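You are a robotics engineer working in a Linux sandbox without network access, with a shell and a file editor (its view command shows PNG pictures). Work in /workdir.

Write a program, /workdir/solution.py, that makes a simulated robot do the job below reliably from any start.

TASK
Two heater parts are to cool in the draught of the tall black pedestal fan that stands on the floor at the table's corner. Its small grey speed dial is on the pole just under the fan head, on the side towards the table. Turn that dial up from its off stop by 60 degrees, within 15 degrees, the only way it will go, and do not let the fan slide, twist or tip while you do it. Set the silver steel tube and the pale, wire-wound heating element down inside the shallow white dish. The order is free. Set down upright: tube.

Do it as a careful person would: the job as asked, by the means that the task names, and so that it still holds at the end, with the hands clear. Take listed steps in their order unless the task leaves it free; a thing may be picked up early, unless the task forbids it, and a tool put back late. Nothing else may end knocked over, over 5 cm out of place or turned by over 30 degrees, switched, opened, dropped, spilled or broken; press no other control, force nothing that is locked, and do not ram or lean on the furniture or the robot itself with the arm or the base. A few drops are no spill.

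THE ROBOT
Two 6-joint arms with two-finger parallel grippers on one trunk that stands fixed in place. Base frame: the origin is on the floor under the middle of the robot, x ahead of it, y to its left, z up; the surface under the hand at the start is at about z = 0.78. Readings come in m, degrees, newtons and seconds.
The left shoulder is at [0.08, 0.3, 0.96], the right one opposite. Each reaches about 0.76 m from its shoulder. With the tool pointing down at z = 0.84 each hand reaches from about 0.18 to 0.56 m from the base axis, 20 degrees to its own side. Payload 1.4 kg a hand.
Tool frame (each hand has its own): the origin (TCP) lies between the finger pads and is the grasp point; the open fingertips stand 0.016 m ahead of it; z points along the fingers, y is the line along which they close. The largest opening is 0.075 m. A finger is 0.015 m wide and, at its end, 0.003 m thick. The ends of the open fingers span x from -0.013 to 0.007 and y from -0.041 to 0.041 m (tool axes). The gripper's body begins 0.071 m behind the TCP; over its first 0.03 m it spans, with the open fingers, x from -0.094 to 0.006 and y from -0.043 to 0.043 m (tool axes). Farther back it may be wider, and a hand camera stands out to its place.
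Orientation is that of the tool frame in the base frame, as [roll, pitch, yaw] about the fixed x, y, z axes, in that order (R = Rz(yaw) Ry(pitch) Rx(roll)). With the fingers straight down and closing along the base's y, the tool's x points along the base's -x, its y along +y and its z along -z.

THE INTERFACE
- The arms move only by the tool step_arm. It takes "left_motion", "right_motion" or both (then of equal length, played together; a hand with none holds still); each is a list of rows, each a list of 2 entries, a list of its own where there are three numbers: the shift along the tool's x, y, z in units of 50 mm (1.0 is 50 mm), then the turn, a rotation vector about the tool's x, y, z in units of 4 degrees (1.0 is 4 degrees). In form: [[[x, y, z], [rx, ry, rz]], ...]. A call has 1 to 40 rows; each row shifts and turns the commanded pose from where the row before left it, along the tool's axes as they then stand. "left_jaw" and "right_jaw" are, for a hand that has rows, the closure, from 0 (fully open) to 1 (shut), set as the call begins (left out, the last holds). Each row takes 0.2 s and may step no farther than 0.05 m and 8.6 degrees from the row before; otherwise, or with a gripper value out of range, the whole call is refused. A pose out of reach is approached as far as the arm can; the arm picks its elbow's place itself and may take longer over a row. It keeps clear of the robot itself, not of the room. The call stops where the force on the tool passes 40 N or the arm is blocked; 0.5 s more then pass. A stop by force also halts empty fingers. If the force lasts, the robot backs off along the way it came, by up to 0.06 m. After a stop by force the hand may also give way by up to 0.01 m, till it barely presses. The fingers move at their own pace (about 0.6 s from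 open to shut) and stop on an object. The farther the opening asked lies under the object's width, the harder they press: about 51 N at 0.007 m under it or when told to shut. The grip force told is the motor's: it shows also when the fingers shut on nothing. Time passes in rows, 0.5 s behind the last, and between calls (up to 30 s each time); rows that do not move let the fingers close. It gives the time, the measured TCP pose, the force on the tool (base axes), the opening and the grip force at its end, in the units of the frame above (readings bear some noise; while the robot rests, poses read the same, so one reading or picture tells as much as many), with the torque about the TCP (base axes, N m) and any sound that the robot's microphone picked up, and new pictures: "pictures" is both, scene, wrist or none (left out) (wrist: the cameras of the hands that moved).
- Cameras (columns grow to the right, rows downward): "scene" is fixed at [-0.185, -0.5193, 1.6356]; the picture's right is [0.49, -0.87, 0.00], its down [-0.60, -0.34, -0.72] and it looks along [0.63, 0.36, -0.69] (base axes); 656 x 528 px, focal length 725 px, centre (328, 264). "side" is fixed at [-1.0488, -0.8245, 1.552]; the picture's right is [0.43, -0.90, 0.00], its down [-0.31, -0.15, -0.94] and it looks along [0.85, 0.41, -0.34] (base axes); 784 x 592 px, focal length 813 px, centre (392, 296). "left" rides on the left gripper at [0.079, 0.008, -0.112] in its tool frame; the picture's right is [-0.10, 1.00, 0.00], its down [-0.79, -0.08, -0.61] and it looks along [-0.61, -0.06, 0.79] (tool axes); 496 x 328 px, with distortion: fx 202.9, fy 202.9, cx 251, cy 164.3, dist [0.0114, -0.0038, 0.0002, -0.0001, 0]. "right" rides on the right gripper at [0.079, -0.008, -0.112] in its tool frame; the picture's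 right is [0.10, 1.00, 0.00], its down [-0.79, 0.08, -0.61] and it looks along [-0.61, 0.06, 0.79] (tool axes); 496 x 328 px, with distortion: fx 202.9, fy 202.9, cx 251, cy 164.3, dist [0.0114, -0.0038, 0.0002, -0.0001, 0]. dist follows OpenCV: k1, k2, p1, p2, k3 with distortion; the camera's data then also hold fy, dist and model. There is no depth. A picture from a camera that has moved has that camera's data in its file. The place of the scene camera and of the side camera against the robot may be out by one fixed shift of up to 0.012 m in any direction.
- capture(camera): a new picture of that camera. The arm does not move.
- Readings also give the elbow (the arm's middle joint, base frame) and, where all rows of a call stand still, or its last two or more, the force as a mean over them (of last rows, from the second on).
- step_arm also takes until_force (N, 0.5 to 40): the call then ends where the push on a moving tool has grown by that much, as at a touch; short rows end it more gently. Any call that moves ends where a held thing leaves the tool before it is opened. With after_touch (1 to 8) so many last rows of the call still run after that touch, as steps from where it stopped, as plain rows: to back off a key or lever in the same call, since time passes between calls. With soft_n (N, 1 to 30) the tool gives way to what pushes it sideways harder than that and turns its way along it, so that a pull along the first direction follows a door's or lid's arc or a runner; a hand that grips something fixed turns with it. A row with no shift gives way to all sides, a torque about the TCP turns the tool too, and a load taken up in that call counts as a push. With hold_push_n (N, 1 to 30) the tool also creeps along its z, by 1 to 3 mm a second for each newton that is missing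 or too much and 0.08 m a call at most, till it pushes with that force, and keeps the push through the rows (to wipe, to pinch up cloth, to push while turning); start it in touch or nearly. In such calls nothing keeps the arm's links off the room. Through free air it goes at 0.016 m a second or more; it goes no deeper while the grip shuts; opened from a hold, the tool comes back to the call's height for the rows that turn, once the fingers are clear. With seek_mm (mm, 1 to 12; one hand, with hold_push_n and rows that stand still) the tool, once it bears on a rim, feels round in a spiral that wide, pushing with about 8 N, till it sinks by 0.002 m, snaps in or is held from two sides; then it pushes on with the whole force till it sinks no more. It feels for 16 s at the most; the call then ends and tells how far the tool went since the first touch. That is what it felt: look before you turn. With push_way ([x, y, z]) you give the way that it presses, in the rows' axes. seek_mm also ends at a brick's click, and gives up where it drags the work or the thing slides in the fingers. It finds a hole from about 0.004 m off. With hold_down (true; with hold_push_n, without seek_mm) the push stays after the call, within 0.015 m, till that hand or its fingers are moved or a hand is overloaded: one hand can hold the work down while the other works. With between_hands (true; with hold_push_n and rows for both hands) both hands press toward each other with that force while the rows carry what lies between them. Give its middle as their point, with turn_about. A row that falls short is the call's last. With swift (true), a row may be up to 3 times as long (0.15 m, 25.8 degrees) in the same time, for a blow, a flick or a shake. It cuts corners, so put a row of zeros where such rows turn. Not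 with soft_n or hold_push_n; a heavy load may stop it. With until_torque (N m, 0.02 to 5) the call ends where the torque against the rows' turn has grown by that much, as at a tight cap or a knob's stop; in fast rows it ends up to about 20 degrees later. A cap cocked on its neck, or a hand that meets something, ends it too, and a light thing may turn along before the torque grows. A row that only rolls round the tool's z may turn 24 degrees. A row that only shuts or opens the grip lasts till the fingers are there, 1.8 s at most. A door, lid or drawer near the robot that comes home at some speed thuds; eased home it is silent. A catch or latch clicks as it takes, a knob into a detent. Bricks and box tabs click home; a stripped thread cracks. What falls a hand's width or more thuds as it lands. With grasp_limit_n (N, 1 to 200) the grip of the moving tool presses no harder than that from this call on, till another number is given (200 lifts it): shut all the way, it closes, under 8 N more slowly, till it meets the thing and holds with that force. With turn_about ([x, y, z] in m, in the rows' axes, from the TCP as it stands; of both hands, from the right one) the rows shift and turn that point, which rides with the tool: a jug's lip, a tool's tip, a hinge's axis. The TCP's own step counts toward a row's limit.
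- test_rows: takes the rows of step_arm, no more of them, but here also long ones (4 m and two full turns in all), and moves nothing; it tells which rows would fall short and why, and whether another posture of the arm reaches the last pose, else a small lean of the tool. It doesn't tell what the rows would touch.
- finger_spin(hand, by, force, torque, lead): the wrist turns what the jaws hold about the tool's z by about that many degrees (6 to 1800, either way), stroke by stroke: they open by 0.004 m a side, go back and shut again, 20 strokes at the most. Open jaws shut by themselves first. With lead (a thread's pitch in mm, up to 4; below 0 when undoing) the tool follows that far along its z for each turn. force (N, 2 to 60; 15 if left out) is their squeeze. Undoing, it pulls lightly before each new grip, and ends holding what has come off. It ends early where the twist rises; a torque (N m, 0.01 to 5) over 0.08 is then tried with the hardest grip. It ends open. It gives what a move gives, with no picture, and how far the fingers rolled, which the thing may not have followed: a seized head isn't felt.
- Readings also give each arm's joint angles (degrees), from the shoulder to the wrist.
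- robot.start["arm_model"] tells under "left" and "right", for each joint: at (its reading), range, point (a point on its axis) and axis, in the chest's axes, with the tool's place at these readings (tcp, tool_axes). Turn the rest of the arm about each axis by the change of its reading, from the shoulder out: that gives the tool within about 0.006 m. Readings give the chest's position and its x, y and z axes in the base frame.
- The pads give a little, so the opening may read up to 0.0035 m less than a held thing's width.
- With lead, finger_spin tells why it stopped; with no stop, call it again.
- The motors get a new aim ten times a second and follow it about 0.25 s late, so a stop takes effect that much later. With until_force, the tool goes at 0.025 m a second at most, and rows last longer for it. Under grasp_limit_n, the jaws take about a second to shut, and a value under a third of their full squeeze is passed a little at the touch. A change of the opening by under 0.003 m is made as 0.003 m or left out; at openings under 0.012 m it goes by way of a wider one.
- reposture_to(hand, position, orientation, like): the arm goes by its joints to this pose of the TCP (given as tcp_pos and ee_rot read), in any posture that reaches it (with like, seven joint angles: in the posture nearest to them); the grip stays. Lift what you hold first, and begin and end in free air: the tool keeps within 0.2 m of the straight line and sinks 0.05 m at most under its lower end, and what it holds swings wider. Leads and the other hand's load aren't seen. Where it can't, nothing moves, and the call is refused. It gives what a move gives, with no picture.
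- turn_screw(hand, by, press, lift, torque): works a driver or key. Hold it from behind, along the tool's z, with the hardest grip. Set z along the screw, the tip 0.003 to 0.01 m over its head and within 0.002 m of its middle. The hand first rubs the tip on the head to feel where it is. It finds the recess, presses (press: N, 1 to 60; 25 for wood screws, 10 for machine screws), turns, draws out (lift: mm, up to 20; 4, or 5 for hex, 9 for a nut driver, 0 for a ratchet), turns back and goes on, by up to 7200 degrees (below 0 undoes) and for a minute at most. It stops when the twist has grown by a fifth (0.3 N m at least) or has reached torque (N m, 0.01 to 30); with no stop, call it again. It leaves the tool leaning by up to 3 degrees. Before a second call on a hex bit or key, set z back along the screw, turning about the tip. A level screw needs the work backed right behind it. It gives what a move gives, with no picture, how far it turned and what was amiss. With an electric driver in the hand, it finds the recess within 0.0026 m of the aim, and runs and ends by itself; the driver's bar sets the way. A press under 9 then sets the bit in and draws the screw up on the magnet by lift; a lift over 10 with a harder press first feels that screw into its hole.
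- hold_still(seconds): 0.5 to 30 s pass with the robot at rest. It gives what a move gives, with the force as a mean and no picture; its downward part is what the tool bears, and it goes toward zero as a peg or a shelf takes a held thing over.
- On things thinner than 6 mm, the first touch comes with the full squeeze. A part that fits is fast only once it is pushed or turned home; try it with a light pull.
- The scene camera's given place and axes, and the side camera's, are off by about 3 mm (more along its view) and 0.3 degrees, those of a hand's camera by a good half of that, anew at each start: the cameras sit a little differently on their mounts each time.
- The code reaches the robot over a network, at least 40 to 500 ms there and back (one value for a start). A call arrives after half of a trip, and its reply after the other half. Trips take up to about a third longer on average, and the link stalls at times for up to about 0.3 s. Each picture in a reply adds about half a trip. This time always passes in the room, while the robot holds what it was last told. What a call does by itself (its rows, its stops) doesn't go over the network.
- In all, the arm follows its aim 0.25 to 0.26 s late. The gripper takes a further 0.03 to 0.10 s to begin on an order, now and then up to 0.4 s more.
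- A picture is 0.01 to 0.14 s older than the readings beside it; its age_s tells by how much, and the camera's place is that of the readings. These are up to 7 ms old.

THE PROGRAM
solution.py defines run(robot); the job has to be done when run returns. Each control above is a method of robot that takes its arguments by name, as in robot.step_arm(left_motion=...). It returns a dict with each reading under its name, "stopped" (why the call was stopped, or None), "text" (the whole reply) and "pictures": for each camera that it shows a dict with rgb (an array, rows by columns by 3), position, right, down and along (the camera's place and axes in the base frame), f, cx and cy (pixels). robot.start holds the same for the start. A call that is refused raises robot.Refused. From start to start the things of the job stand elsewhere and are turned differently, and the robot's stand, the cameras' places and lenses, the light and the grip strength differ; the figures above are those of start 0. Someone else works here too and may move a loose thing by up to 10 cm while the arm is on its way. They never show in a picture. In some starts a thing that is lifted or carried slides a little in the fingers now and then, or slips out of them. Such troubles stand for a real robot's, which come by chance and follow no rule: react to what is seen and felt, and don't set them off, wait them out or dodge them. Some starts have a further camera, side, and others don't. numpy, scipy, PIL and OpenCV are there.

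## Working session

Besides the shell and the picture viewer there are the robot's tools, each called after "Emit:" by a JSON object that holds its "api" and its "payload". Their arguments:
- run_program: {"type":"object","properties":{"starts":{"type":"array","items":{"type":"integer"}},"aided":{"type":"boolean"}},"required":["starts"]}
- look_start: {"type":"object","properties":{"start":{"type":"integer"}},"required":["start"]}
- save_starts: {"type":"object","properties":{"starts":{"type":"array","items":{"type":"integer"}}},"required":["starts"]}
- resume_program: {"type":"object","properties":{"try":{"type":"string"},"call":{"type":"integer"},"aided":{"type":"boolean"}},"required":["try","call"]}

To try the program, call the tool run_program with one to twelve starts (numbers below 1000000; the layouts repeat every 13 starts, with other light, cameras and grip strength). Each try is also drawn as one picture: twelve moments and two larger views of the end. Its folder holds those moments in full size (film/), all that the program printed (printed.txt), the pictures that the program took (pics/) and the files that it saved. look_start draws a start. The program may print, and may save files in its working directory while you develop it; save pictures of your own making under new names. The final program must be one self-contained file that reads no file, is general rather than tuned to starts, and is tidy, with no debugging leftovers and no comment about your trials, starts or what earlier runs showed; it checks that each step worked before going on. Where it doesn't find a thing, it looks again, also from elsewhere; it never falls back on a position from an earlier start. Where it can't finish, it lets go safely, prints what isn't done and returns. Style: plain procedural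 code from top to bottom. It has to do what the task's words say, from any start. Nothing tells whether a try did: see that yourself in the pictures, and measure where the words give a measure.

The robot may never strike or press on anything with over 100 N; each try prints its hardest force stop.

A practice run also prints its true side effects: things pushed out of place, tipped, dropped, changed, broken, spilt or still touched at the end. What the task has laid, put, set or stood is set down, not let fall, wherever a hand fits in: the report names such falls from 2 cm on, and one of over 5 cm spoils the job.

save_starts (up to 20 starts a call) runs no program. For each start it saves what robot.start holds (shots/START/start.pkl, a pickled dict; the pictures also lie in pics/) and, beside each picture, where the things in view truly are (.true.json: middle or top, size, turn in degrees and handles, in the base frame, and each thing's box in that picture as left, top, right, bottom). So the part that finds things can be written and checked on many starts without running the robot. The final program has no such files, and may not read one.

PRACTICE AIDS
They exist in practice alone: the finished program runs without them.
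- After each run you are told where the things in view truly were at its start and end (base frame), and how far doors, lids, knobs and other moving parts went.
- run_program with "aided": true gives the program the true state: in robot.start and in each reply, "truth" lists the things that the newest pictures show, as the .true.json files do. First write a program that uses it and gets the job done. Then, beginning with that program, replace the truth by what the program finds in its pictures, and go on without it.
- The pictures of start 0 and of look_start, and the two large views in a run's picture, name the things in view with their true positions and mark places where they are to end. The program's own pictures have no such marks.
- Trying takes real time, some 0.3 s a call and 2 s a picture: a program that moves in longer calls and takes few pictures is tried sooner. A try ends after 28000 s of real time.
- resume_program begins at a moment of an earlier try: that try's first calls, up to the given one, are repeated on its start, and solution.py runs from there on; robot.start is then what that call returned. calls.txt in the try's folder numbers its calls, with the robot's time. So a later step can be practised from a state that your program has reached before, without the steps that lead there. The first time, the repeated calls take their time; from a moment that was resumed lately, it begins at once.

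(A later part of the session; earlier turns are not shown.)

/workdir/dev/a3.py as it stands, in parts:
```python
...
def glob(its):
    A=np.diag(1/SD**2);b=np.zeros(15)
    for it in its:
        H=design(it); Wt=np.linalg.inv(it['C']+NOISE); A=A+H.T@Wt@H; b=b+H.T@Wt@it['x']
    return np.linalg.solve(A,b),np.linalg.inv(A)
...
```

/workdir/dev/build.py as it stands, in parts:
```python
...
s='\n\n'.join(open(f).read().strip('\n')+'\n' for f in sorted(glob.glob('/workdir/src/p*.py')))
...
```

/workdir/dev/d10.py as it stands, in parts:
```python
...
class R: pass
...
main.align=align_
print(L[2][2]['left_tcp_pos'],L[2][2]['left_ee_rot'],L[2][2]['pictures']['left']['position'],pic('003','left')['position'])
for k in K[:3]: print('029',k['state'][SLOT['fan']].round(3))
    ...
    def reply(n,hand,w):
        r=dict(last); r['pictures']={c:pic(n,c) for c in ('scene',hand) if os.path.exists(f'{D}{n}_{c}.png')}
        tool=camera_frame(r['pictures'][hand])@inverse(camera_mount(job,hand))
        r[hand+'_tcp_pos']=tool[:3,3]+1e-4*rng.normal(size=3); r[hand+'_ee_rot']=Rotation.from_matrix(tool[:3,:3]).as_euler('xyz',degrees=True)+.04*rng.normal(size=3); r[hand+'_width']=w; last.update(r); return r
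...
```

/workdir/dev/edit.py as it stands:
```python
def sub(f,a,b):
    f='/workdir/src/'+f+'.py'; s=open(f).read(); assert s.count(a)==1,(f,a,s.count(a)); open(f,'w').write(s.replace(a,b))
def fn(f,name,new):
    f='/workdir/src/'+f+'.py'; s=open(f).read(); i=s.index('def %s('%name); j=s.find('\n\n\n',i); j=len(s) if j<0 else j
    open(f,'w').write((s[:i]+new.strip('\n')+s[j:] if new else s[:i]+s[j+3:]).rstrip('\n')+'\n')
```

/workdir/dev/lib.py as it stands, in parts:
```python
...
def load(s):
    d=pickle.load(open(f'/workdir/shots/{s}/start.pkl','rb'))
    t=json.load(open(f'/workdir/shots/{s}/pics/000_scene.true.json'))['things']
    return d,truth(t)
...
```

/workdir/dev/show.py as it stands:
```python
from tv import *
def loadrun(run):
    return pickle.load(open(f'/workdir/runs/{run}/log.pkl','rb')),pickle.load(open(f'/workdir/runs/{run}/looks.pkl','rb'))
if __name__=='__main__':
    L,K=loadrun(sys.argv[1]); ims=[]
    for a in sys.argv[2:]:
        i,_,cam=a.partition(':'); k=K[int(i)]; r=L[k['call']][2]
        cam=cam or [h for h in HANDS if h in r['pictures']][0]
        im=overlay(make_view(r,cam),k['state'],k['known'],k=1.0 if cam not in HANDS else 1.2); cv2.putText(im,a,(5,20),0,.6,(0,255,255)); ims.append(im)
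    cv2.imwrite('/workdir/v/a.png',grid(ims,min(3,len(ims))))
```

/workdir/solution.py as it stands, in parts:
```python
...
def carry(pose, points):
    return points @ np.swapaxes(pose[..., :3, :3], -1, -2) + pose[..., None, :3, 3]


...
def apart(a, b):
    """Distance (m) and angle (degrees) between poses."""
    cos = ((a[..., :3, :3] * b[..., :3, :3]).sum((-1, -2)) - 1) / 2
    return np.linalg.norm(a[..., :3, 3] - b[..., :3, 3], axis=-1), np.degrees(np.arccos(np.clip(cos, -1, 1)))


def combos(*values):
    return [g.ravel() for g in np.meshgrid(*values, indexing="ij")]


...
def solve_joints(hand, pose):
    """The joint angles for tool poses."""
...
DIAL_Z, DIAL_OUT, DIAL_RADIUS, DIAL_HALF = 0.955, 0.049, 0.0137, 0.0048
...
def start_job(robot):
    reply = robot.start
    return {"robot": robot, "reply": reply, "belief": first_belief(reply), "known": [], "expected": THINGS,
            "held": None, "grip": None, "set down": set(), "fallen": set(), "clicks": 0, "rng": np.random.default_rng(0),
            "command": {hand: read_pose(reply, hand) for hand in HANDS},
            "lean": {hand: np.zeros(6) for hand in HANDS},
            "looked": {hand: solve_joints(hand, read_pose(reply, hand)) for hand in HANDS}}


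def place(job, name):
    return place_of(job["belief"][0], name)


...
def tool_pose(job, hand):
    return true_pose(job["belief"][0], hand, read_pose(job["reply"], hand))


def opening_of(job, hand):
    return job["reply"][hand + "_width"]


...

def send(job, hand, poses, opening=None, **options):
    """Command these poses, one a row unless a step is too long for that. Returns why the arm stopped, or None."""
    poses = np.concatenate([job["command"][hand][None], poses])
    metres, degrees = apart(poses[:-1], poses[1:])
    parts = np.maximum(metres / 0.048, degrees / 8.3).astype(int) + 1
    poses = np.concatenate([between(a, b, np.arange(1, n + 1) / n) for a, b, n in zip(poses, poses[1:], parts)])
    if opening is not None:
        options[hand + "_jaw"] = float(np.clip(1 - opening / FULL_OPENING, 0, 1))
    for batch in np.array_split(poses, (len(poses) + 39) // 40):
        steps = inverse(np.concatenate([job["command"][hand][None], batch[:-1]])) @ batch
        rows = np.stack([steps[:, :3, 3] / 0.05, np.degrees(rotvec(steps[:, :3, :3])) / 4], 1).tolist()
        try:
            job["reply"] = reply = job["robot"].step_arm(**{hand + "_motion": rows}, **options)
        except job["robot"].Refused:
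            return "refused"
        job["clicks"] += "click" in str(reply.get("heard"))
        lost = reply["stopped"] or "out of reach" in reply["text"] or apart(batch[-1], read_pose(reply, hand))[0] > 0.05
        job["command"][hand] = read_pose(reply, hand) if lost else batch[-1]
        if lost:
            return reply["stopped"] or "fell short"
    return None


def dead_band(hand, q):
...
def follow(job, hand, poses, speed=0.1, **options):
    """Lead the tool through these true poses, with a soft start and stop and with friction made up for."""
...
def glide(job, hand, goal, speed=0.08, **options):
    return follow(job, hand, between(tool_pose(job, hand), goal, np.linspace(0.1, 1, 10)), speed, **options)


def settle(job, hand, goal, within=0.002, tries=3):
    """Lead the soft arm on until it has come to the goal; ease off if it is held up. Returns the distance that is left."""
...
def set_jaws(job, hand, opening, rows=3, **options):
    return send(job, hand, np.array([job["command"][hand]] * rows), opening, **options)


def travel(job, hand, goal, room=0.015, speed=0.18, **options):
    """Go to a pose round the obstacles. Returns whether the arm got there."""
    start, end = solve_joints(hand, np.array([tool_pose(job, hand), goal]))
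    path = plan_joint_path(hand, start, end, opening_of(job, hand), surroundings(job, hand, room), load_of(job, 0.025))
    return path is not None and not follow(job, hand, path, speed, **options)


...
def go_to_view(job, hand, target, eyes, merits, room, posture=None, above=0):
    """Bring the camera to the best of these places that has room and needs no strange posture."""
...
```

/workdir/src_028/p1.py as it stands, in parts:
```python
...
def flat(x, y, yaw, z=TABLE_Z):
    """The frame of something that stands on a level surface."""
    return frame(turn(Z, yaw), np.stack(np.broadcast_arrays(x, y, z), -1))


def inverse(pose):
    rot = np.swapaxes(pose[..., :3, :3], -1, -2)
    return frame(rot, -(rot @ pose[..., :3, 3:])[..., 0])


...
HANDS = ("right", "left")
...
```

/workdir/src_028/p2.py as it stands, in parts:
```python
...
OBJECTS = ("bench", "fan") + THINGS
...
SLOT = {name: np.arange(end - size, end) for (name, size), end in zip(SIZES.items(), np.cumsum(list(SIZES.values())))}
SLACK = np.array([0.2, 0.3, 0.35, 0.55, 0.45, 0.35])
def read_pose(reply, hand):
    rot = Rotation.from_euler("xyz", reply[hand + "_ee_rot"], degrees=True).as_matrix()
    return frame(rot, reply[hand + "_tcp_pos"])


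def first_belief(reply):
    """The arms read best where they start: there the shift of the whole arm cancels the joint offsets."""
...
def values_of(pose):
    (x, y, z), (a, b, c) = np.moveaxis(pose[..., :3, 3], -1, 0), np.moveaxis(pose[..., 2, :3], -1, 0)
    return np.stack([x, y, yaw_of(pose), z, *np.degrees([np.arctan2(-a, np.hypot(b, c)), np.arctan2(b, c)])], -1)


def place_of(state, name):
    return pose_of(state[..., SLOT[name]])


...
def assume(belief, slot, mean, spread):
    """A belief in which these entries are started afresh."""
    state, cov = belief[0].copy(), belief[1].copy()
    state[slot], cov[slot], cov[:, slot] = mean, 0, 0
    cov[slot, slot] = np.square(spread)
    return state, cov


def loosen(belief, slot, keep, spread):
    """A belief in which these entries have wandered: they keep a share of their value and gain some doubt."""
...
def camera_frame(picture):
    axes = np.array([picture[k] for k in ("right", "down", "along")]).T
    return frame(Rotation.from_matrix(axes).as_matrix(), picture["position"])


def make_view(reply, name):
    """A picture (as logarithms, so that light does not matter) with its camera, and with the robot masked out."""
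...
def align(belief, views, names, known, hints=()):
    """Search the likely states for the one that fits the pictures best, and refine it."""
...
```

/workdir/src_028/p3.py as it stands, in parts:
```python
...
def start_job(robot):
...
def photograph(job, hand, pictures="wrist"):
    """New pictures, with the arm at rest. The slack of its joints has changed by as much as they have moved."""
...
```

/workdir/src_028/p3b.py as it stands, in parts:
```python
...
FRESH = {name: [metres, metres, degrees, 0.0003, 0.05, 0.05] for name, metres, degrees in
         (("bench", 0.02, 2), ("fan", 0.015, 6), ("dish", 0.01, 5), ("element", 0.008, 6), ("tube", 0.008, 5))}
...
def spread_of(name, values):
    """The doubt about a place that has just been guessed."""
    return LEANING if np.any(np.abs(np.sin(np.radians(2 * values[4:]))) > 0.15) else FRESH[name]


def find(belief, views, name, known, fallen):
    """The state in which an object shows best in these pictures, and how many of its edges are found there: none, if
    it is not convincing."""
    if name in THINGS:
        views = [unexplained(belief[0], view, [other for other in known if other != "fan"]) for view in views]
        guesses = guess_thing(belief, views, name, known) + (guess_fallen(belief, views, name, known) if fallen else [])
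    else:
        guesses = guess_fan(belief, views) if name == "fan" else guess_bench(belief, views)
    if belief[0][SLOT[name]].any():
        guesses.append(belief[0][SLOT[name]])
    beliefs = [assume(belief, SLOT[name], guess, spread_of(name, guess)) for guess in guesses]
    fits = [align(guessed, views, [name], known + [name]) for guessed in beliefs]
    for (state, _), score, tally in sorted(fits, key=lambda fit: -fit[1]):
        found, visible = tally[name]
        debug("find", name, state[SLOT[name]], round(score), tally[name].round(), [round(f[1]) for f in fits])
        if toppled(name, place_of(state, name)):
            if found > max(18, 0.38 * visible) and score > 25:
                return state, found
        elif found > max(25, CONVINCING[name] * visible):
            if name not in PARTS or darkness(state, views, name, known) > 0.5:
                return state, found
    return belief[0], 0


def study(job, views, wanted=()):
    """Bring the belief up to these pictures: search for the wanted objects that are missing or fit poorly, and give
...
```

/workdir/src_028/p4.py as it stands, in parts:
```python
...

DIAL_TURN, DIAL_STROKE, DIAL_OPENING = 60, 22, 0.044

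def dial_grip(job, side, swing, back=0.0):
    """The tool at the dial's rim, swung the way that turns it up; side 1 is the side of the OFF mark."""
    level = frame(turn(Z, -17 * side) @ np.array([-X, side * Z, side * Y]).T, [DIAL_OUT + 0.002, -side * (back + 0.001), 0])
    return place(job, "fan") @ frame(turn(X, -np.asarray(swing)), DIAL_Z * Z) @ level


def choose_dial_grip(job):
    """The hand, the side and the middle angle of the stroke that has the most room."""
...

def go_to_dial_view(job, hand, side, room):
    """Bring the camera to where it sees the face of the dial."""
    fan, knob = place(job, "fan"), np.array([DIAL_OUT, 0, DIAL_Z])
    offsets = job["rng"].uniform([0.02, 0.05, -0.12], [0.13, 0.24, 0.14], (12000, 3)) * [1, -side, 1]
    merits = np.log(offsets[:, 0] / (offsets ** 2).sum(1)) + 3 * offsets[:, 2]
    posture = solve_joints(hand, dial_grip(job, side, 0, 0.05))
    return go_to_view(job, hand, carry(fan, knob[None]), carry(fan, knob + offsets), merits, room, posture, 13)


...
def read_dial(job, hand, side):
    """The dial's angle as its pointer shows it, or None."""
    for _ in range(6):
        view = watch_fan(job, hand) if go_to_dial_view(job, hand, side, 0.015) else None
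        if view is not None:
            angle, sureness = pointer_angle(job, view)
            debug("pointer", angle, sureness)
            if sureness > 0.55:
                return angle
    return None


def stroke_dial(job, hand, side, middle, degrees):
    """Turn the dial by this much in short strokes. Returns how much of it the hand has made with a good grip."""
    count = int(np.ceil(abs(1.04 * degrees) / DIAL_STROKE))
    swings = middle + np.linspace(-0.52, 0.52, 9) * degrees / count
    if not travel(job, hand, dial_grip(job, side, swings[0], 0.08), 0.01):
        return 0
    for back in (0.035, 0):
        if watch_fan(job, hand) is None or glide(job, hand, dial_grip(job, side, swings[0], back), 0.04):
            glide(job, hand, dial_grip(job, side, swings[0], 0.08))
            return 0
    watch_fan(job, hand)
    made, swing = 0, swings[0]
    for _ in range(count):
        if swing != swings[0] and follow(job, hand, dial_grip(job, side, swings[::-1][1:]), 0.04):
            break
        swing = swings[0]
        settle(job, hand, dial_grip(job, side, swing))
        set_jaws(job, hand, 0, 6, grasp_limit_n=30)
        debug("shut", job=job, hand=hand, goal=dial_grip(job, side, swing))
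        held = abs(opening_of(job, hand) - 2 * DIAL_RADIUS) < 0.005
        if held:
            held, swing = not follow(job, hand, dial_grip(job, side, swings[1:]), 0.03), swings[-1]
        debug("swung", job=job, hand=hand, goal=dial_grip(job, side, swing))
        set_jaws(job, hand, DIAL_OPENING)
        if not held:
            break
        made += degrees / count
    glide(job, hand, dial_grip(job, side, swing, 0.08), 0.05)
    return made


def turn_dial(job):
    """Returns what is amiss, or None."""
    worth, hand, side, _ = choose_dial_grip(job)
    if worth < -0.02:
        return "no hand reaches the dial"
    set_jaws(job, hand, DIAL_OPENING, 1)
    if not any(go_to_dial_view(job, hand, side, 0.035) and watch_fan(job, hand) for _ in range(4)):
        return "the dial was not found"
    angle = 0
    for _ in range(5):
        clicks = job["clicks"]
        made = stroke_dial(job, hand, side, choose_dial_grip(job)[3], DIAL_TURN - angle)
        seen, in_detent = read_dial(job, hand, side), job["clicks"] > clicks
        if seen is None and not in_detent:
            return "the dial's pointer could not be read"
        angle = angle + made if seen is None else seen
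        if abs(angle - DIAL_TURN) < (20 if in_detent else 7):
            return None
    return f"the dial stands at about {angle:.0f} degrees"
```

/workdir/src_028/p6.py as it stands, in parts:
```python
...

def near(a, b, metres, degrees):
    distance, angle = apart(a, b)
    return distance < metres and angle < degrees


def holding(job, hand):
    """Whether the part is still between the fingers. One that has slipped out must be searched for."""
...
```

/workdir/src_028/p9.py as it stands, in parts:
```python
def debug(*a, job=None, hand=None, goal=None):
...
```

```bash
cd /workdir/dev; cat tv.py | head -60; cat d6.py; cat d7.py; cat build.py; cat ../shots/0/pics/000_scene.true.json 2>/dev/null | head -c 1500; ls ../shots/0 ../shots/0/pics
```

```text
import main
from main import *
from lib import truth, load, grid, gam, room2base
import pickle, time, sys
np.set_printoptions(precision=3,suppress=True,linewidth=220)
def truth_places(T):
    R,t=room2base(T); n=R@np.array([0.5,-0.8660254,0]); pole=np.array(T['dial']['centre'])-0.0455*n; c=R@[0.25,-0.2597,0]+t
    P={'fan':np.r_[pole[:2],np.degrees(np.arctan2(n[1],n[0]))],'bench':np.r_[c[:2],np.degrees(np.arctan2(R[1,0],R[0,0]))]}
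    for k in THINGS:
        if k in T: P[k]=np.r_[T[k]['centre'][:2],T[k]['yaw']]
    P={k:np.r_[v,0 if k=='fan' else TABLE_Z,0,0] for k,v in P.items()}
    return P
def err(name,a,b):
    per={'dish':180,'element':180,'tube':1e-9}.get(name,360)
    return np.r_[(a[:2]-b[:2])*1000,(a[2]-b[2]+per/2)%per-per/2]
def overlay(view,state,names,k=1,known=None):
    im=cv2.resize(gam(np.clip(np.exp(view['image'])-10,0,255)[:,:,::-1],0.7),None,fx=k,fy=k,interpolation=cv2.INTER_CUBIC)
    im[cv2.resize(view['free'],None,fx=k,fy=k)<0.5]//=2
    for n in names:
        e=visible_edges(state,view,n,known or names)
        if not len(e): continue
        p,nn,o,w=find_edges(view,eyes_of(state,view,n),e,2)
        for a,ww in zip(p,w*np.exp(-(o/1.5)**2)): cv2.circle(im,((a+0.5)*k-0.5).round().astype(int).tolist(),1,(0,255,0) if ww>0.4 else (0,0,255),-1 if k>1 else 1)
    return im
from show import *
import json,os
main.debug=lambda *a,**k: None
L,K=loadrun('029_start60'); start=dict(L[0][2]); D='../runs/028_start60/pics/'
def pic(n,c):
    p=json.load(open(f'{D}{n}_{c}.json')); p['rgb']=cv2.imread(f'{D}{n}_{c}.png')[...,::-1].copy(); return p
print([np.abs(start['pictures'][c]['rgb'].astype(int)-pic('000',c)['rgb']).mean() for c in start['pictures']])
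class R: pass
R.start=start; job=start_job(R); last=dict(start)
def reply(n,hand,w):
    r=dict(last); r['pictures']={c:pic(n,c) for c in ('scene',hand) if os.path.exists(f'{D}{n}_{c}.png')}
    tool=camera_frame(r['pictures'][hand])@inverse(camera_mount(job,hand))
    r[hand+'_tcp_pos']=tool[:3,3]; r[hand+'_ee_rot']=Rotation.from_matrix(tool[:3,:3]).as_euler('xyz',degrees=True); r[hand+'_width']=w; last.update(r); return r
nxt=[]
def send(job,hand,*a,**k): job['reply']=nxt.pop()
main.send=send
views=[make_view(start,n) for n in start['pictures']]; study(job,views,OBJECTS[:2])
nxt.append(reply('003','left',.075)); views=views+photograph(job,'left'); rough=job['belief']
job['belief'],job['known']=first_belief(start),[]
for name in OBJECTS[:2]: job['belief']=assume(job['belief'],SLOT[name],rough[0][SLOT[name]],FRESH[name])
study(job,views,OBJECTS)
for n,w,wanted,held in (('006',.075,THINGS,None),('010',.056,['element'],None),('013',.056,['element'],None),('019',.0304,['dish'],'element'),('022',.0304,['dish'],'element'),('033',.0304,['dish'],'element'),('040',.048,THINGS,None),('044',.063,['tube'],None),('046',.063,['tube'],None),('051',.038,['dish'],'tube'),('053',.038,['dish'],'tube'),('063',.038,['dish'],'tube'),('069',.056,THINGS,None)):
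    if held: forget(job,held)
    nxt.append(reply(n,'right',w)); print(n,look(job,'right',wanted),job['belief'][0][SLOT['fan']].round(3),job['belief'][0][SLOT['right']][:6].round(1),flush=True)
pickle.dump(({k:v for k,v in job.items() if k!='robot'},{n:reply(n,'right',.0437) for n in ('074','077','079','081','103')},start),open('/tmp/j60b.pkl','wb'))
from show import *
main.debug=lambda *a,**k: None
keep,RR,start=pickle.load(open('/tmp/j60b.pkl','rb'))
class R: pass
R.start=start; nxt=[]
def send(job,hand,*a,**k): job['reply']=nxt.pop()
main.send=send
rng=np.random.default_rng(0); out=[]
for i in range(40):
    job=pickle.loads(pickle.dumps(keep)); job['robot']=R; b=job['belief']
    job['belief']=(b[0]+[.1,.5,1,2][i%4]*np.linalg.cholesky(b[1])@rng.normal(size=len(b[0])),b[1])
    for n,r in RR.items(): nxt.append(r); v=watch_fan(job,'right')
    a,s=pointer_angle(job,v) if v else (None,0); out.append((int(a),round(float(s),2)))
print(out)
for run in ('029_start60','029_start58','021_start34','021_start40','021_start33'):
    L,K=loadrun(run); k=K[-2]; job=dict(k['before']); job['robot']=R; job['belief']=(K[-1]['state'],0); o=[]
    for i in range(k['call']+1,K[-1]['call']):
        job['reply']=L[i][2]; q=solve_joints('right',tool_pose(job,'right')); c,rad=body_balls('right',q,opening_of(job,'right'))
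        d=distance(object_obstacles('fan',place(job,'fan'),0)[3],c)-rad; o.append('%d%s'%(round(1000*d.min()),'*'*bool(L[i][2]['pictures'])))
    print(run,' '.join(o))
import glob
s='\n\n'.join(open(f).read().strip('\n')+'\n' for f in sorted(glob.glob('/workdir/src/p*.py')))
open('/workdir/dev/main.py','w').write(s)
{"time_s": 0.0, "things": [{"name": "second line fan speed dial", "centre": [0.623, 0.11, 0.955], "handles": [[0.625, 0.107, 0.955]], "moves": "turns", "axis": [-0.5, 0.87, 0.0], "pivot": [0.616, 0.123, 0.955], "now": 0.0, "shut_open": [0.0, 180.0], "box": [227, 121, 241, 138]}, {"name": "returned heating element", "centre": [0.329, -0.287, 0.795], "size": [0.1, 0.031, 0.031], "yaw": 2.0, "tilt": 0, "foot_top_z": [0.78, 0.811], "box": [337, 378, 388, 451]}, {"name": "counting dish", "top": [0.539, -0.433, 0.784], "size": [0.168, 0.128], "yaw": 97.0}, {"name": "sample heater tube", "centre": [0.292, -0.361, 0.827], "size": [0.039, 0.037, 0.095], "yaw": 96.0, "tilt": 0, "foot_top_z": [0.78, 0.875], "box": [384, 411, 419, 478]}, {"name": "counting dish", "centre": [0.539, -0.433, 0.797], "size": [0.18, 0.14, 0.035], "yaw": 97.0, "tilt": 0, "foot_top_z": [0.78, 0.815], "box": [442, 293, 591, 411]}]}../shots/0:
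pics
start.pkl

../shots/0/pics:
000_left.json
000_left.png
000_left.true.json
000_right.json
000_right.png
000_right.true.json
000_scene.json
000_scene.png
000_scene.true.json
000_side.json
000_side.png
000_side.true.json
```

```bash
cd /workdir/dev; cat > d11.py <<'EOF'
from show import *
import json,os,glob
main.debug=lambda *a,**k: None
nxt=[]
def send(job,hand,*a,**k): job['reply']=nxt.pop()
main.send=send
def case(run):
    if run=='028_start60':
        L,K=loadrun('029_start60'); start=dict(L[0][2]); D='../runs/028_start60/pics/'
        p=json.load(open(D+'003_left.json')); p['rgb']=cv2.imread(D+'003_left.png')[...,::-1].copy()
        r=dict(start); r['pictures']={'left':p}
        tool=camera_frame(p)@inverse(inverse(read_pose(start,'left'))@camera_frame(start['pictures']['left']))
        r['left_tcp_pos']=tool[:3,3]; r['left_ee_rot']=Rotation.from_matrix(tool[:3,:3]).as_euler('xyz',degrees=True)
        return start,r
    L,K=loadrun(run); return L[0][2],next(l[2] for l in L[1:] if l[2]['pictures'])
def replay(run,trial):
    start,r=case(run); r=dict(r); hand=[h for h in HANDS if h in r['pictures']][0]; rng=np.random.default_rng(trial)
    r[hand+'_tcp_pos']=np.array(r[hand+'_tcp_pos'])+1e-4*rng.normal(size=3); r[hand+'_ee_rot']=np.array(r[hand+'_ee_rot'])+.04*rng.normal(size=3)
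    class R: pass
    R.start=start; job=start_job(R); views=[make_view(start,n) for n in start['pictures']]
    key='/tmp/rough_%s.pkl'%run
    if os.path.exists(key): job['belief'],job['known']=pickle.load(open(key,'rb'))
    else: study(job,views,OBJECTS[:2]); pickle.dump((job['belief'],job['known']),open(key,'wb'))
    rough=job['belief']; nxt.append(r); views=views+photograph(job,hand); t=time.time()
    job['belief'],job['known']=first_belief(start),[]
    for name in OBJECTS[:2]: job['belief']=assume(job['belief'],SLOT[name],rough[0][SLOT[name]],FRESH[name])
    study(job,views,OBJECTS if len(sys.argv)>3 else OBJECTS[:2])
    return rough[0][SLOT['fan']][2],job['belief'][0][SLOT['fan']][2],time.time()-t,len(views)
if sys.argv[1]=='all':
    runs=[os.path.basename(d) for d in sorted(glob.glob('../runs/017_*')+glob.glob('../runs/021_*')+glob.glob('../runs/029_*'))]
    for run in runs[int(sys.argv[2])::2]: print(run,np.round(replay(run,0),1),flush=True)
else:
    for trial in range(int(sys.argv[2]),12,2): print(trial,np.round(replay(sys.argv[1],trial),1),flush=True)
EOF
python build.py; export OMP_NUM_THREADS=1; (python d11.py 028_start60 0 > /tmp/a0.txt & python d11.py 028_start60 1 > /tmp/a1.txt; wait); cat /tmp/a0.txt /tmp/a1.txt; (timeout 400 python d11.py all 0 > /tmp/b0.txt & timeout 400 python d11.py all 1 > /tmp/b1.txt; wait); sort /tmp/b0.txt /tmp/b1.txt
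```

```text
0 [-59.9 -60.1  13.3   5. ]
2 [-59.9 -59.9  13.9   5. ]
4 [-59.9 -60.2  15.1   5. ]
6 [-59.9 -60.7  13.6   5. ]
8 [-59.9 -60.7  13.8   5. ]
10 [-59.9 -60.3  13.4   5. ]
1 [-59.9 -60.7  13.2   5. ]
3 [-59.9 -60.7  14.3   5. ]
5 [-59.9 -60.7  14.4   5. ]
7 [-59.9 -60.6  15.2   5. ]
9 [-59.9 -60.7  15.    5. ]
11 [-59.9 -60.5  14.    5. ]
017_start21 [-60.  -60.3  12.7   5. ]
017_start22 [-57.2 -60.2  13.8   5. ]
017_start23 [-60.2 -60.2  13.1   5. ]
017_start24 [-58.7 -59.8  12.8   5. ]
017_start25 [-59.7 -59.8  13.8   5. ]
017_start26 [-59.8 -60.1  14.6   5. ]
017_start27 [-58.8 -60.3  14.6   5. ]
017_start28 [-60.  -60.   13.7   5. ]
017_start29 [-60.7 -60.2  12.4   5. ]
017_start30 [-59.9 -60.3  12.9   5. ]
017_start31 [-60.6 -60.5  13.6   5. ]
017_start32 [-103.3 -104.9   12.7    5. ]
021_start33 [-60.2 -60.3  12.3   5. ]
021_start34 [-59.7 -60.1  12.7   5. ]
021_start35 [-60.  -60.2  14.8   5. ]
021_start36 [-60.1 -60.3  12.6   5. ]
021_start37 [-59.5 -59.8  13.5   5. ]
021_start38 [-59.7 -59.9  13.2   5. ]
021_start39 [-53.3 -59.6  13.5   5. ]
021_start40 [-60.7 -60.6  13.9   5. ]
021_start41 [-58.1 -60.2  13.5   5. ]
021_start42 [-59.5 -59.7  13.5   5. ]
021_start43 [-59.6 -59.9  13.4   5. ]
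021_start44 [-60.4 -60.3  14.9   5. ]
029_start58 [-104.2 -104.6   14.     5. ]
029_start60 [-59.9 -60.7  13.2   5. ]
```

```bash
cd /workdir/dev; python - <<'EOF'
from edit import *
sub('p3b','''def find(belief, views, name, known, fallen):''','''def fit_guesses(belief, views, name, known, guesses):
    """The fits that these guesses of an object's place lead to, the best first."""
    beliefs = [assume(belief, SLOT[name], guess, spread_of(name, guess)) for guess in guesses]
    return sorted((align(guessed, views, [name], known + [name]) for guessed in beliefs), key=lambda fit: -fit[1])


def find(belief, views, name, known, fallen):''')
sub('p3b','''    beliefs = [assume(belief, SLOT[name], guess, spread_of(name, guess)) for guess in guesses]
    fits = [align(guessed, views, [name], known + [name]) for guessed in beliefs]
    for (state, _), score, tally in sorted(fits, key=lambda fit: -fit[1]):
''','''    fits = fit_guesses(belief, views, name, known, guesses)
    if name == "fan":
        turned = place_of(fits[0][0][0], name) @ flat(0, 0, [-12, -8, -4, 0, 4, 8, 12], 0)
        fits += fit_guesses(belief, views, name, known, values_of(turned))
    for (state, _), score, tally in sorted(fits, key=lambda fit: -fit[1]):
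''')
EOF
python build.py
sed -e 's/^main.debug=.*/main.debug=lambda *a,**k: print("   ",a[2][:3].round(3),a[-1]) if a[:2]==("find","fan") else None/' d11.py > d12.py
export OMP_NUM_THREADS=1; (python d12.py 028_start60 0 > /tmp/a0.txt & python d12.py 028_start60 1 > /tmp/a1.txt; wait); cat /tmp/a0.txt /tmp/a1.txt
```

```text
    [  0.657   0.208 -59.135] [188, 187, 186, 182, 171, 171, 169, 125, 198, 188, 182, 177, 167, 166, 162]
0 [-59.9 -60.   19.3   5. ]
    [  0.656   0.203 -59.854] [213, 199, 187, 186, 185, 167, 167, 139, 219, 218, 202, 194, 176, 175, 171]
2 [-59.9 -60.   18.5   5. ]
    [  0.657   0.201 -60.633] [207, 188, 185, 183, 180, 175, 174, 124, 215, 210, 208, 203, 200, 194, 186]
4 [-59.9 -60.7  19.2   5. ]
    [  0.656   0.202 -60.577] [217, 206, 191, 188, 182, 178, 165, 150, 214, 212, 206, 199, 174, 164, 159]
6 [-59.9 -60.7  18.5   5. ]
    [  0.657   0.202 -60.585] [217, 210, 196, 179, 173, 172, 165, 138, 214, 203, 200, 198, 192, 182, 161]
8 [-59.9 -60.7  20.7   5. ]
    [  0.657   0.206 -59.797] [207, 204, 198, 187, 182, 170, 163, 161, 209, 206, 194, 180, 178, 167, 166]
10 [-59.9 -60.1  19.6   5. ]
    [  0.657   0.202 -60.569] [217, 206, 191, 182, 163, 160, 154, 151, 215, 206, 200, 191, 190, 166, 165]
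1 [-59.9 -60.7  19.6   5. ]
    [  0.656   0.202 -59.888] [217, 187, 185, 182, 169, 160, 158, 153, 219, 202, 201, 198, 192, 172, 162]
3 [-59.9 -60.   19.1   5. ]
    [  0.657   0.202 -60.567] [217, 206, 191, 187, 180, 177, 165, 154, 214, 206, 190, 179, 174, 166, 165]
5 [-59.9 -60.7  17.8   5. ]
    [  0.656   0.203 -59.77 ] [208, 191, 190, 187, 182, 167, 160, 156, 213, 204, 202, 198, 181, 181, 168]
7 [-59.9 -60.   18.7   5. ]
    [  0.657   0.202 -60.586] [216, 212, 207, 187, 182, 179, 167, 153, 209, 207, 198, 187, 181, 173, 173]
9 [-59.9 -60.7  19.9   5. ]
    [  0.657   0.205 -59.922] [212, 212, 204, 194, 175, 172, 165, 151, 217, 216, 214, 208, 195, 173, 165]
11 [-59.9 -60.2  19.2   5. ]
```

```bash
cd /workdir/dev; cat > d13.py <<'EOF'
from show import *
import glob,os
main.debug=lambda *a,**k: None
runs=[os.path.basename(d) for d in sorted(glob.glob('../runs/017_*')+glob.glob('../runs/021_*')+glob.glob('../runs/029_*'))]
for run in runs[int(sys.argv[1])::2]:
    L,K=loadrun(run)
    # first call with the dial opening
    c0=next(i for i,l in enumerate(L) if any(abs(l[1].get(h+'_jaw',9)-(1-.044/.075))<1e-6 for h in HANDS))
    k=[k for k in K if k['call']<c0][-1]; c=next(i for i in range(c0,len(L)) if L[i][2]['pictures']); r=L[c][2]; hand=[h for h in HANDS if h in r['pictures']][0]
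    b=(k['state'],k['before']['belief'][1]); b=loosen(b,SLOT[hand][6:12],0,SLACK); views=[make_view(r,hand)]; known=k['known']; others=[n for n in known if n!='fan']
    out=[]; y0=b[0][SLOT['fan']][2]
    for d in (0,5,-5):
        s=b[0].copy(); s[SLOT['fan'][2]]+=d; bb=(s,b[1])
        _,score,tally=align(bb,views,['fan'],known)
        (st,cov),fs,ft=fit_guesses(bb,views,'fan',others,values_of(place_of(s,'fan')@flat(0,0,[-8,-4,0,4,8],0)))[0]
        out.append('d%+d tight %3d (%.2f) free %3d yaw %+.1f sd %.1f'%(d,score,tally['fan'][0]/tally['fan'][1],fs,st[SLOT['fan']][2]-y0,np.sqrt(cov[SLOT['fan'][2],SLOT['fan'][2]])))
    print(run,hand[0],' | '.join(out),flush=True)
EOF
export OMP_NUM_THREADS=1; (python d13.py 0 > /tmp/a0.txt & python d13.py 1 > /tmp/a1.txt; wait); sort /tmp/a0.txt /tmp/a1.txt
```

```text
017_start21 r d+0 tight  62 (0.75) free  66 yaw -0.1 sd 0.9 | d+5 tight  35 (0.56) free  66 yaw +0.1 sd 0.9 | d-5 tight  36 (0.55) free  66 yaw -0.0 sd 0.9
017_start22 r d+0 tight  50 (0.75) free  52 yaw -0.2 sd 1.0 | d+5 tight  35 (0.61) free  51 yaw +0.1 sd 1.0 | d-5 tight  31 (0.58) free  51 yaw -0.2 sd 1.0
017_start23 r d+0 tight  33 (0.77) free  38 yaw +0.3 sd 1.0 | d+5 tight  23 (0.65) free  35 yaw +0.6 sd 1.0 | d-5 tight  24 (0.63) free  35 yaw +0.3 sd 1.0
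017_start24 r d+0 tight  59 (0.72) free  60 yaw +0.0 sd 1.0 | d+5 tight  39 (0.56) free  60 yaw +0.2 sd 1.0 | d-5 tight  34 (0.56) free  60 yaw +0.1 sd 1.0
017_start25 l d+0 tight  67 (0.76) free  73 yaw +0.3 sd 1.1 | d+5 tight  48 (0.62) free  72 yaw +0.1 sd 1.1 | d-5 tight  38 (0.57) free  72 yaw +0.3 sd 1.1
017_start26 r d+0 tight  63 (0.73) free  65 yaw -0.7 sd 1.0 | d+5 tight  47 (0.62) free  64 yaw -0.2 sd 1.0 | d-5 tight  40 (0.57) free  64 yaw -0.3 sd 1.0
017_start27 r d+0 tight  30 (0.84) free  35 yaw +0.5 sd 0.9 | d+5 tight  25 (0.78) free  35 yaw +0.4 sd 0.9 | d-5 tight  22 (0.78) free  36 yaw +0.5 sd 0.9
017_start28 r d+0 tight  47 (0.77) free  48 yaw +0.4 sd 0.9 | d+5 tight  26 (0.58) free  48 yaw +0.4 sd 0.9 | d-5 tight  27 (0.62) free  47 yaw +0.6 sd 0.9
017_start29 r d+0 tight  36 (0.75) free  37 yaw +0.1 sd 1.1 | d+5 tight  22 (0.60) free  37 yaw +0.1 sd 1.1 | d-5 tight  29 (0.64) free  37 yaw +0.5 sd 1.0
017_start30 r d+0 tight  56 (0.77) free  62 yaw +0.3 sd 1.0 | d+5 tight  39 (0.63) free  61 yaw +0.2 sd 1.0 | d-5 tight  36 (0.66) free  62 yaw +0.3 sd 1.0
017_start31 l d+0 tight  66 (0.71) free  74 yaw -0.0 sd 1.0 | d+5 tight  40 (0.57) free  74 yaw +0.2 sd 1.0 | d-5 tight  40 (0.54) free  73 yaw +0.3 sd 1.0
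017_start32 r d+0 tight  41 (0.89) free  45 yaw +0.7 sd 1.0 | d+5 tight  27 (0.73) free  45 yaw +0.8 sd 0.9 | d-5 tight  32 (0.76) free  45 yaw +0.5 sd 0.9
021_start33 l d+0 tight  75 (0.75) free  75 yaw -0.9 sd 1.0 | d+5 tight  29 (0.49) free  74 yaw -0.7 sd 1.1 | d-5 tight  47 (0.58) free  75 yaw -0.8 sd 1.0
021_start34 r d+0 tight  63 (0.75) free  68 yaw -0.4 sd 1.0 | d+5 tight  32 (0.55) free  66 yaw -0.3 sd 1.0 | d-5 tight  37 (0.58) free  68 yaw -0.3 sd 1.0
021_start35 r d+0 tight  54 (0.68) free  60 yaw +0.1 sd 1.0 | d+5 tight  31 (0.53) free  60 yaw -0.2 sd 1.0 | d-5 tight  29 (0.53) free  61 yaw -0.1 sd 1.0
021_start36 r d+0 tight  57 (0.72) free  58 yaw +0.2 sd 1.0 | d+5 tight  27 (0.54) free  58 yaw +0.2 sd 1.0 | d-5 tight  30 (0.56) free  57 yaw +0.2 sd 1.0
021_start37 r d+0 tight  52 (0.69) free  60 yaw +0.4 sd 1.0 | d+5 tight  28 (0.52) free  60 yaw +0.3 sd 1.0 | d-5 tight  33 (0.55) free  60 yaw +0.4 sd 1.0
021_start38 l d+0 tight  60 (0.72) free  66 yaw -0.5 sd 1.0 | d+5 tight  30 (0.51) free  65 yaw -0.5 sd 1.0 | d-5 tight  38 (0.58) free  65 yaw -0.4 sd 1.0
021_start39 r d+0 tight  46 (0.74) free  45 yaw +1.4 sd 1.1 | d+5 tight  27 (0.59) free  48 yaw +0.1 sd 1.0 | d-5 tight  26 (0.60) free  50 yaw +0.4 sd 1.0
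021_start40 r d+0 tight  48 (0.66) free  52 yaw +0.4 sd 1.1 | d+5 tight  29 (0.52) free  54 yaw -0.2 sd 1.1 | d-5 tight  31 (0.54) free  53 yaw +0.4 sd 1.1
021_start41 r d+0 tight  78 (0.77) free  78 yaw -0.0 sd 1.0 | d+5 tight  53 (0.61) free  78 yaw +0.3 sd 1.0 | d-5 tight  44 (0.58) free  79 yaw -0.4 sd 1.0
021_start42 r d+0 tight  47 (0.69) free  52 yaw +0.2 sd 1.0 | d+5 tight  23 (0.50) free  51 yaw +0.1 sd 1.0 | d-5 tight  27 (0.55) free  52 yaw +0.2 sd 1.0
021_start43 r d+0 tight  58 (0.70) free  59 yaw +0.1 sd 1.0 | d+5 tight  33 (0.54) free  62 yaw +0.4 sd 1.0 | d-5 tight  32 (0.54) free  62 yaw +0.1 sd 1.0
021_start44 l d+0 tight  77 (0.77) free  82 yaw -0.6 sd 1.1 | d+5 tight  42 (0.59) free  82 yaw -0.5 sd 1.1 | d-5 tight  36 (0.54) free  82 yaw -0.8 sd 1.1
029_start58 r d+0 tight  58 (0.66) free  61 yaw -0.9 sd 1.0 | d+5 tight  34 (0.53) free  63 yaw -0.6 sd 1.0 | d-5 tight  41 (0.57) free  61 yaw -1.0 sd 1.0
029_start60 r d+0 tight  77 (0.75) free  79 yaw +0.3 sd 0.9 | d+5 tight  41 (0.55) free  78 yaw +0.3 sd 0.9 | d-5 tight  40 (0.54) free  79 yaw +0.3 sd 0.9
```

```bash
cd /workdir/dev; python - <<'EOF'
from edit import *
fn('p3b','fit_guesses','''
def fit_guesses(belief, views, name, known, guesses):
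    """The fits that these guesses of an object's place lead to, the best first."""
    beliefs = [assume(belief, SLOT[name], guess, spread_of(name, guess)) for guess in guesses]
    return sorted((align(guessed, views, [name], known + [name]) for guessed in beliefs), key=lambda fit: -fit[1])


def fan_turned(state):
    """Guesses round the fan's place in this state. Its cage can be taken to face a little aside."""
    return values_of(place_of(state, "fan") @ flat(0, 0, np.arange(-12, 13, 4), 0))
''')
sub('p3b','''        turned = place_of(fits[0][0][0], name) @ flat(0, 0, [-12, -8, -4, 0, 4, 8, 12], 0)
        fits += fit_guesses(belief, views, name, known, values_of(turned))
''','''        fits += fit_guesses(belief, views, name, known, fan_turned(fits[0][0][0]))
''')
# near() is needed earlier
fn('p6','near','')
sub('p1','''def combos(*values):''','''def near(a, b, metres, degrees):
    distance, angle = apart(a, b)
    return distance < metres and angle < degrees


def combos(*values):''')
fn('p4','watch_fan','''
def watch_fan(job, hand, afresh=False):
    """Look at the fan with a hand's camera; afresh, this picture may overrule the earlier ones as to the fan's place.
    Returns the picture, or None if the fan was not recognised in it."""
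    views = photograph(job, hand)
    belief, score, tally = align(job["belief"], views, ["fan"], job["known"])
    if afresh:
        others = [name for name in job["known"] if name != "fan"]
        fit = fit_guesses(job["belief"], views, "fan", others, fan_turned(belief[0]))[0]
        debug("afresh", round(score), round(fit[1]), fit[0][0][SLOT["fan"]], belief[0][SLOT["fan"]])
        if fit[1] > score + 5 and not near(place_of(fit[0][0], "fan"), place_of(belief[0], "fan"), 0.01, 2):
            belief, _, tally = fit
    found, visible = tally["fan"]
    debug("fan", tally["fan"].round(), belief[0][SLOT["fan"]], belief[0][SLOT[hand]][:12].round(1))
    if found < max(12, 0.4 * visible):
        return None
    job["belief"] = belief
    return views[0]
''')
fn('p4','go_to_dial_view','''
def view_dial(job, hand, side, room):
    """Bring the camera to where it sees the face of the dial. Returns its picture, or None."""
    fan, knob = place(job, "fan"), np.array([DIAL_OUT, 0, DIAL_Z])
    offsets = job["rng"].uniform([0.02, 0.05, -0.12], [0.13, 0.24, 0.14], (12000, 3)) * [1, -side, 1]
    merits = np.log(offsets[:, 0] / (offsets ** 2).sum(1)) + 3 * offsets[:, 2]
    posture = solve_joints(hand, dial_grip(job, side, 0, 0.05))
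    arrived = go_to_view(job, hand, carry(fan, knob[None]), carry(fan, knob + offsets), merits, room, posture, 13)
    return watch_fan(job, hand, True) if arrived else None
''')
sub('p4','''        view = watch_fan(job, hand) if go_to_dial_view(job, hand, side, 0.015) else None
''','''        view = view_dial(job, hand, side, 0.015)
''')
fn('p4','stroke_dial','''
def stroke_dial(job, hand, side, middle, degrees):
    """Turn the dial by this much in short strokes, but no farther than to a click. Returns by about how much it did."""
    count = int(np.ceil(abs(degrees) / DIAL_STROKE))
    swings = middle + np.linspace(-0.5, 0.5, 9) * degrees / count
    if not travel(job, hand, dial_grip(job, side, swings[0], 0.08), 0.01):
        return 0
    for back in (0.035, 0):
        if watch_fan(job, hand) is None or glide(job, hand, dial_grip(job, side, swings[0], back), 0.04):
            glide(job, hand, dial_grip(job, side, swings[0], 0.08))
            return 0
    watch_fan(job, hand)
    made, grips, reached = 0, dial_grip(job, side, swings), 0
    for _ in range(count):
        if reached > 0 and follow(job, hand, grips[:reached][::-1], 0.04):
            break
        settle(job, hand, grips[0])
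        set_jaws(job, hand, 0, 6, grasp_limit_n=DIAL_GRIP_FORCE)
        debug("shut", job=job, hand=hand, goal=grips[0])
        missed = abs(opening_of(job, hand) - 2 * DIAL_RADIUS) > 0.005
        stopped = missed or follow(job, hand, grips[1:], 0.03, until_click=True)
        reached = np.argmin(apart(grips, tool_pose(job, hand))[1])
        made += swings[reached] - swings[0]
        debug("swung", made, job=job, hand=hand, goal=grips[reached])
        set_jaws(job, hand, DIAL_OPENING)
        debug("let", job=job, hand=hand, goal=grips[reached])
        if stopped or job["clicked"]:
            break
    glide(job, hand, dial_grip(job, side, swings[reached], 0.08), 0.05)
    return made
''')
fn('p4','turn_dial','''
def turn_dial(job):
    """Each round aims a little beyond the setting, to be sure of its detent. After a click, the pointer only has to
    tell which detent the dial is in. Returns what is amiss, or None."""
    worth, hand, side, _ = choose_dial_grip(job)
    if worth < -0.02:
        return "no hand reaches the dial"
    set_jaws(job, hand, DIAL_OPENING, 1)
    if not any(view_dial(job, hand, side, 0.035) for _ in range(4)):
        return "the dial was not found"
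    angle = 0
    for _ in range(6):
        job["clicked"] = False
        made = stroke_dial(job, hand, side, choose_dial_grip(job)[3], DIAL_TURN - angle + 5 * np.sign(DIAL_TURN - angle))
        seen = read_dial(job, hand, side)
        if seen is None and not job["clicked"]:
            return "the dial's pointer could not be read"
        angle = angle + made if seen is None else seen
        if job["clicked"]:
            angle = DETENT_PITCH * round(angle / DETENT_PITCH)
        if abs(angle - DIAL_TURN) < 7:
            return None
    return f"the dial stands at about {angle:.0f} degrees"
''')
sub('p4','''DIAL_TURN, DIAL_STROKE, DIAL_OPENING = 60, 22, 0.044''','''DIAL_TURN, DETENT_PITCH, DIAL_STROKE, DIAL_OPENING, DIAL_GRIP_FORCE = 60, 60, 22, 0.044, 50''')
sub('p3','''"clicks": 0, "rng"''','''"clicked": False, "rng"''')
sub('p3','''def send(job, hand, poses, opening=None, **options):
    """Command these poses, one a row unless a step is too long for that. Returns why the arm stopped, or None."""''','''def send(job, hand, poses, opening=None, until_click=False, **options):
    """Command these poses, one a row unless a step is too long for that; to stop at a click, only two rows a call.
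    Returns why the arm stopped, or None."""''')
sub('p3','''np.array_split(poses, (len(poses) + 39) // 40):''','''np.array_split(poses, np.ceil(len(poses) / (2 if until_click else 40))):''')
sub('p3','''        job["clicks"] += "click" in str(reply.get("heard"))
''','''        job["clicked"] |= "click" in str(reply.get("heard"))
''')
sub('p3','''            return reply["stopped"] or "fell short"
''','''            return reply["stopped"] or "fell short"
        if until_click and job["clicked"]:
            return "click"
''')
EOF
python build.py; python -c "
import numpy as np; print([len(a) for a in np.array_split(np.zeros((13,4,4)), np.ceil(13/2))])"; cat ../src/p4.py | sed -n 20,135p; head -5 ../src/p6.py; cp solution_wrap.py ../solution.py
```

```text
[2, 2, 2, 2, 2, 2, 1]
            worth = (free + 0.0002 * np.minimum(joint_margin(q), 20)).min(0) - 0.003 * np.abs(q[0, :, 4]) / 45
            options += [(worth[i - 4:i + 5].min(), hand, side, swings[i]) for i in range(4, len(swings) - 4)]
    return max(options)


def watch_fan(job, hand, afresh=False):
    """Look at the fan with a hand's camera; afresh, this picture may overrule the earlier ones as to the fan's place.
    Returns the picture, or None if the fan was not recognised in it."""
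    views = photograph(job, hand)
    belief, score, tally = align(job["belief"], views, ["fan"], job["known"])
    if afresh:
        others = [name for name in job["known"] if name != "fan"]
        fit = fit_guesses(job["belief"], views, "fan", others, fan_turned(belief[0]))[0]
        debug("afresh", round(score), round(fit[1]), fit[0][0][SLOT["fan"]], belief[0][SLOT["fan"]])
        if fit[1] > score + 5 and not near(place_of(fit[0][0], "fan"), place_of(belief[0], "fan"), 0.01, 2):
            belief, _, tally = fit
    found, visible = tally["fan"]
    debug("fan", tally["fan"].round(), belief[0][SLOT["fan"]], belief[0][SLOT[hand]][:12].round(1))
    if found < max(12, 0.4 * visible):
        return None
    job["belief"] = belief
    return views[0]


def view_dial(job, hand, side, room):
    """Bring the camera to where it sees the face of the dial. Returns its picture, or None."""
    fan, knob = place(job, "fan"), np.array([DIAL_OUT, 0, DIAL_Z])
    offsets = job["rng"].uniform([0.02, 0.05, -0.12], [0.13, 0.24, 0.14], (12000, 3)) * [1, -side, 1]
    merits = np.log(offsets[:, 0] / (offsets ** 2).sum(1)) + 3 * offsets[:, 2]
    posture = solve_joints(hand, dial_grip(job, side, 0, 0.05))
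    arrived = go_to_view(job, hand, carry(fan, knob[None]), carry(fan, knob + offsets), merits, room, posture, 13)
    return watch_fan(job, hand, True) if arrived else None


def pointer_angle(job, view):
    """The angle from OFF at which a bright line best matches the dial's face, and how well it does (up to 1; 0 if a
    finger is in the way). Smooth shading is taken out of both, as the face is glossy."""
    eye, face = eyes_of(job["belief"][0], view, "fan"), DIAL_OUT + DIAL_HALF + 0.0011
    disc = project(view, eye, facing(lathe(*[(r, face) for r in np.linspace(0.002, 0.0075, 12)]), DIAL_Z))
    angles, line = np.arange(-15, 196), beads([face, -0.002, 0], [face, -0.0105, 0], 12)
    lines = project(view, eye, carry(frame(turn(X, -angles), DIAL_Z * Z), line))
    patterns = np.exp(-((disc - lines[:, :, None]) ** 2).sum(-1) / 2).sum(1)
    u, v = (disc - disc.mean(0)).T
    shading = np.linalg.qr(np.transpose([u ** i * v ** j for i in range(5) for j in range(5 - i)]))[0]
    seen, patterns = (unit(a - a @ shading @ shading.T) for a in (sample(view["image"], disc).mean(-1), patterns))
    return angles[np.argmax(patterns @ seen)], (patterns @ seen).max() * sample(view["free"], disc).min()


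def read_dial(job, hand, side):
    """The dial's angle as its pointer shows it, or None."""
    for _ in range(6):
        view = view_dial(job, hand, side, 0.015)
        if view is not None:
            angle, sureness = pointer_angle(job, view)
            debug("pointer", angle, sureness)
            if sureness > 0.55:
                return angle
    return None


def stroke_dial(job, hand, side, middle, degrees):
    """Turn the dial by this much in short strokes, but no farther than to a click. Returns by about how much it did."""
    count = int(np.ceil(abs(degrees) / DIAL_STROKE))
    swings = middle + np.linspace(-0.5, 0.5, 9) * degrees / count
    if not travel(job, hand, dial_grip(job, side, swings[0], 0.08), 0.01):
        return 0
    for back in (0.035, 0):
        if watch_fan(job, hand) is None or glide(job, hand, dial_grip(job, side, swings[0], back), 0.04):
            glide(job, hand, dial_grip(job, side, swings[0], 0.08))
            return 0
    watch_fan(job, hand)
    made, grips, reached = 0, dial_grip(job, side, swings), 0
    for _ in range(count):
        if reached > 0 and follow(job, hand, grips[:reached][::-1], 0.04):
            break
        settle(job, hand, grips[0])
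        set_jaws(job, hand, 0, 6, grasp_limit_n=DIAL_GRIP_FORCE)
        debug("shut", job=job, hand=hand, goal=grips[0])
        missed = abs(opening_of(job, hand) - 2 * DIAL_RADIUS) > 0.005
        stopped = missed or follow(job, hand, grips[1:], 0.03, until_click=True)
        reached = np.argmin(apart(grips, tool_pose(job, hand))[1])
        made += swings[reached] - swings[0]
        debug("swung", made, job=job, hand=hand, goal=grips[reached])
        set_jaws(job, hand, DIAL_OPENING)
        debug("let", job=job, hand=hand, goal=grips[reached])
        if stopped or job["clicked"]:
            break
    glide(job, hand, dial_grip(job, side, swings[reached], 0.08), 0.05)
    return made


def turn_dial(job):
    """Each round aims a little beyond the setting, to be sure of its detent. After a click, the pointer only has to
    tell which detent the dial is in. Returns what is amiss, or None."""
    worth, hand, side, _ = choose_dial_grip(job)
    if worth < -0.02:
        return "no hand reaches the dial"
    set_jaws(job, hand, DIAL_OPENING, 1)
    if not any(view_dial(job, hand, side, 0.035) for _ in range(4)):
        return "the dial was not found"
    angle = 0
    for _ in range(6):
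        job["clicked"] = False
        made = stroke_dial(job, hand, side, choose_dial_grip(job)[3], DIAL_TURN - angle + 5 * np.sign(DIAL_TURN - angle))
        seen = read_dial(job, hand, side)
        if seen is None and not job["clicked"]:
            return "the dial's pointer could not be read"
        angle = angle + made if seen is None else seen
        if job["clicked"]:
            angle = DETENT_PITCH * round(angle / DETENT_PITCH)
        if abs(angle - DIAL_TURN) < 7:
            return None
    return f"the dial stands at about {angle:.0f} degrees"
# ---------------------------------------------------------------- taking a part and setting it down


def holding(job, hand):
    """Whether the part is still between the fingers. One that has slipped out must be searched for."""
```

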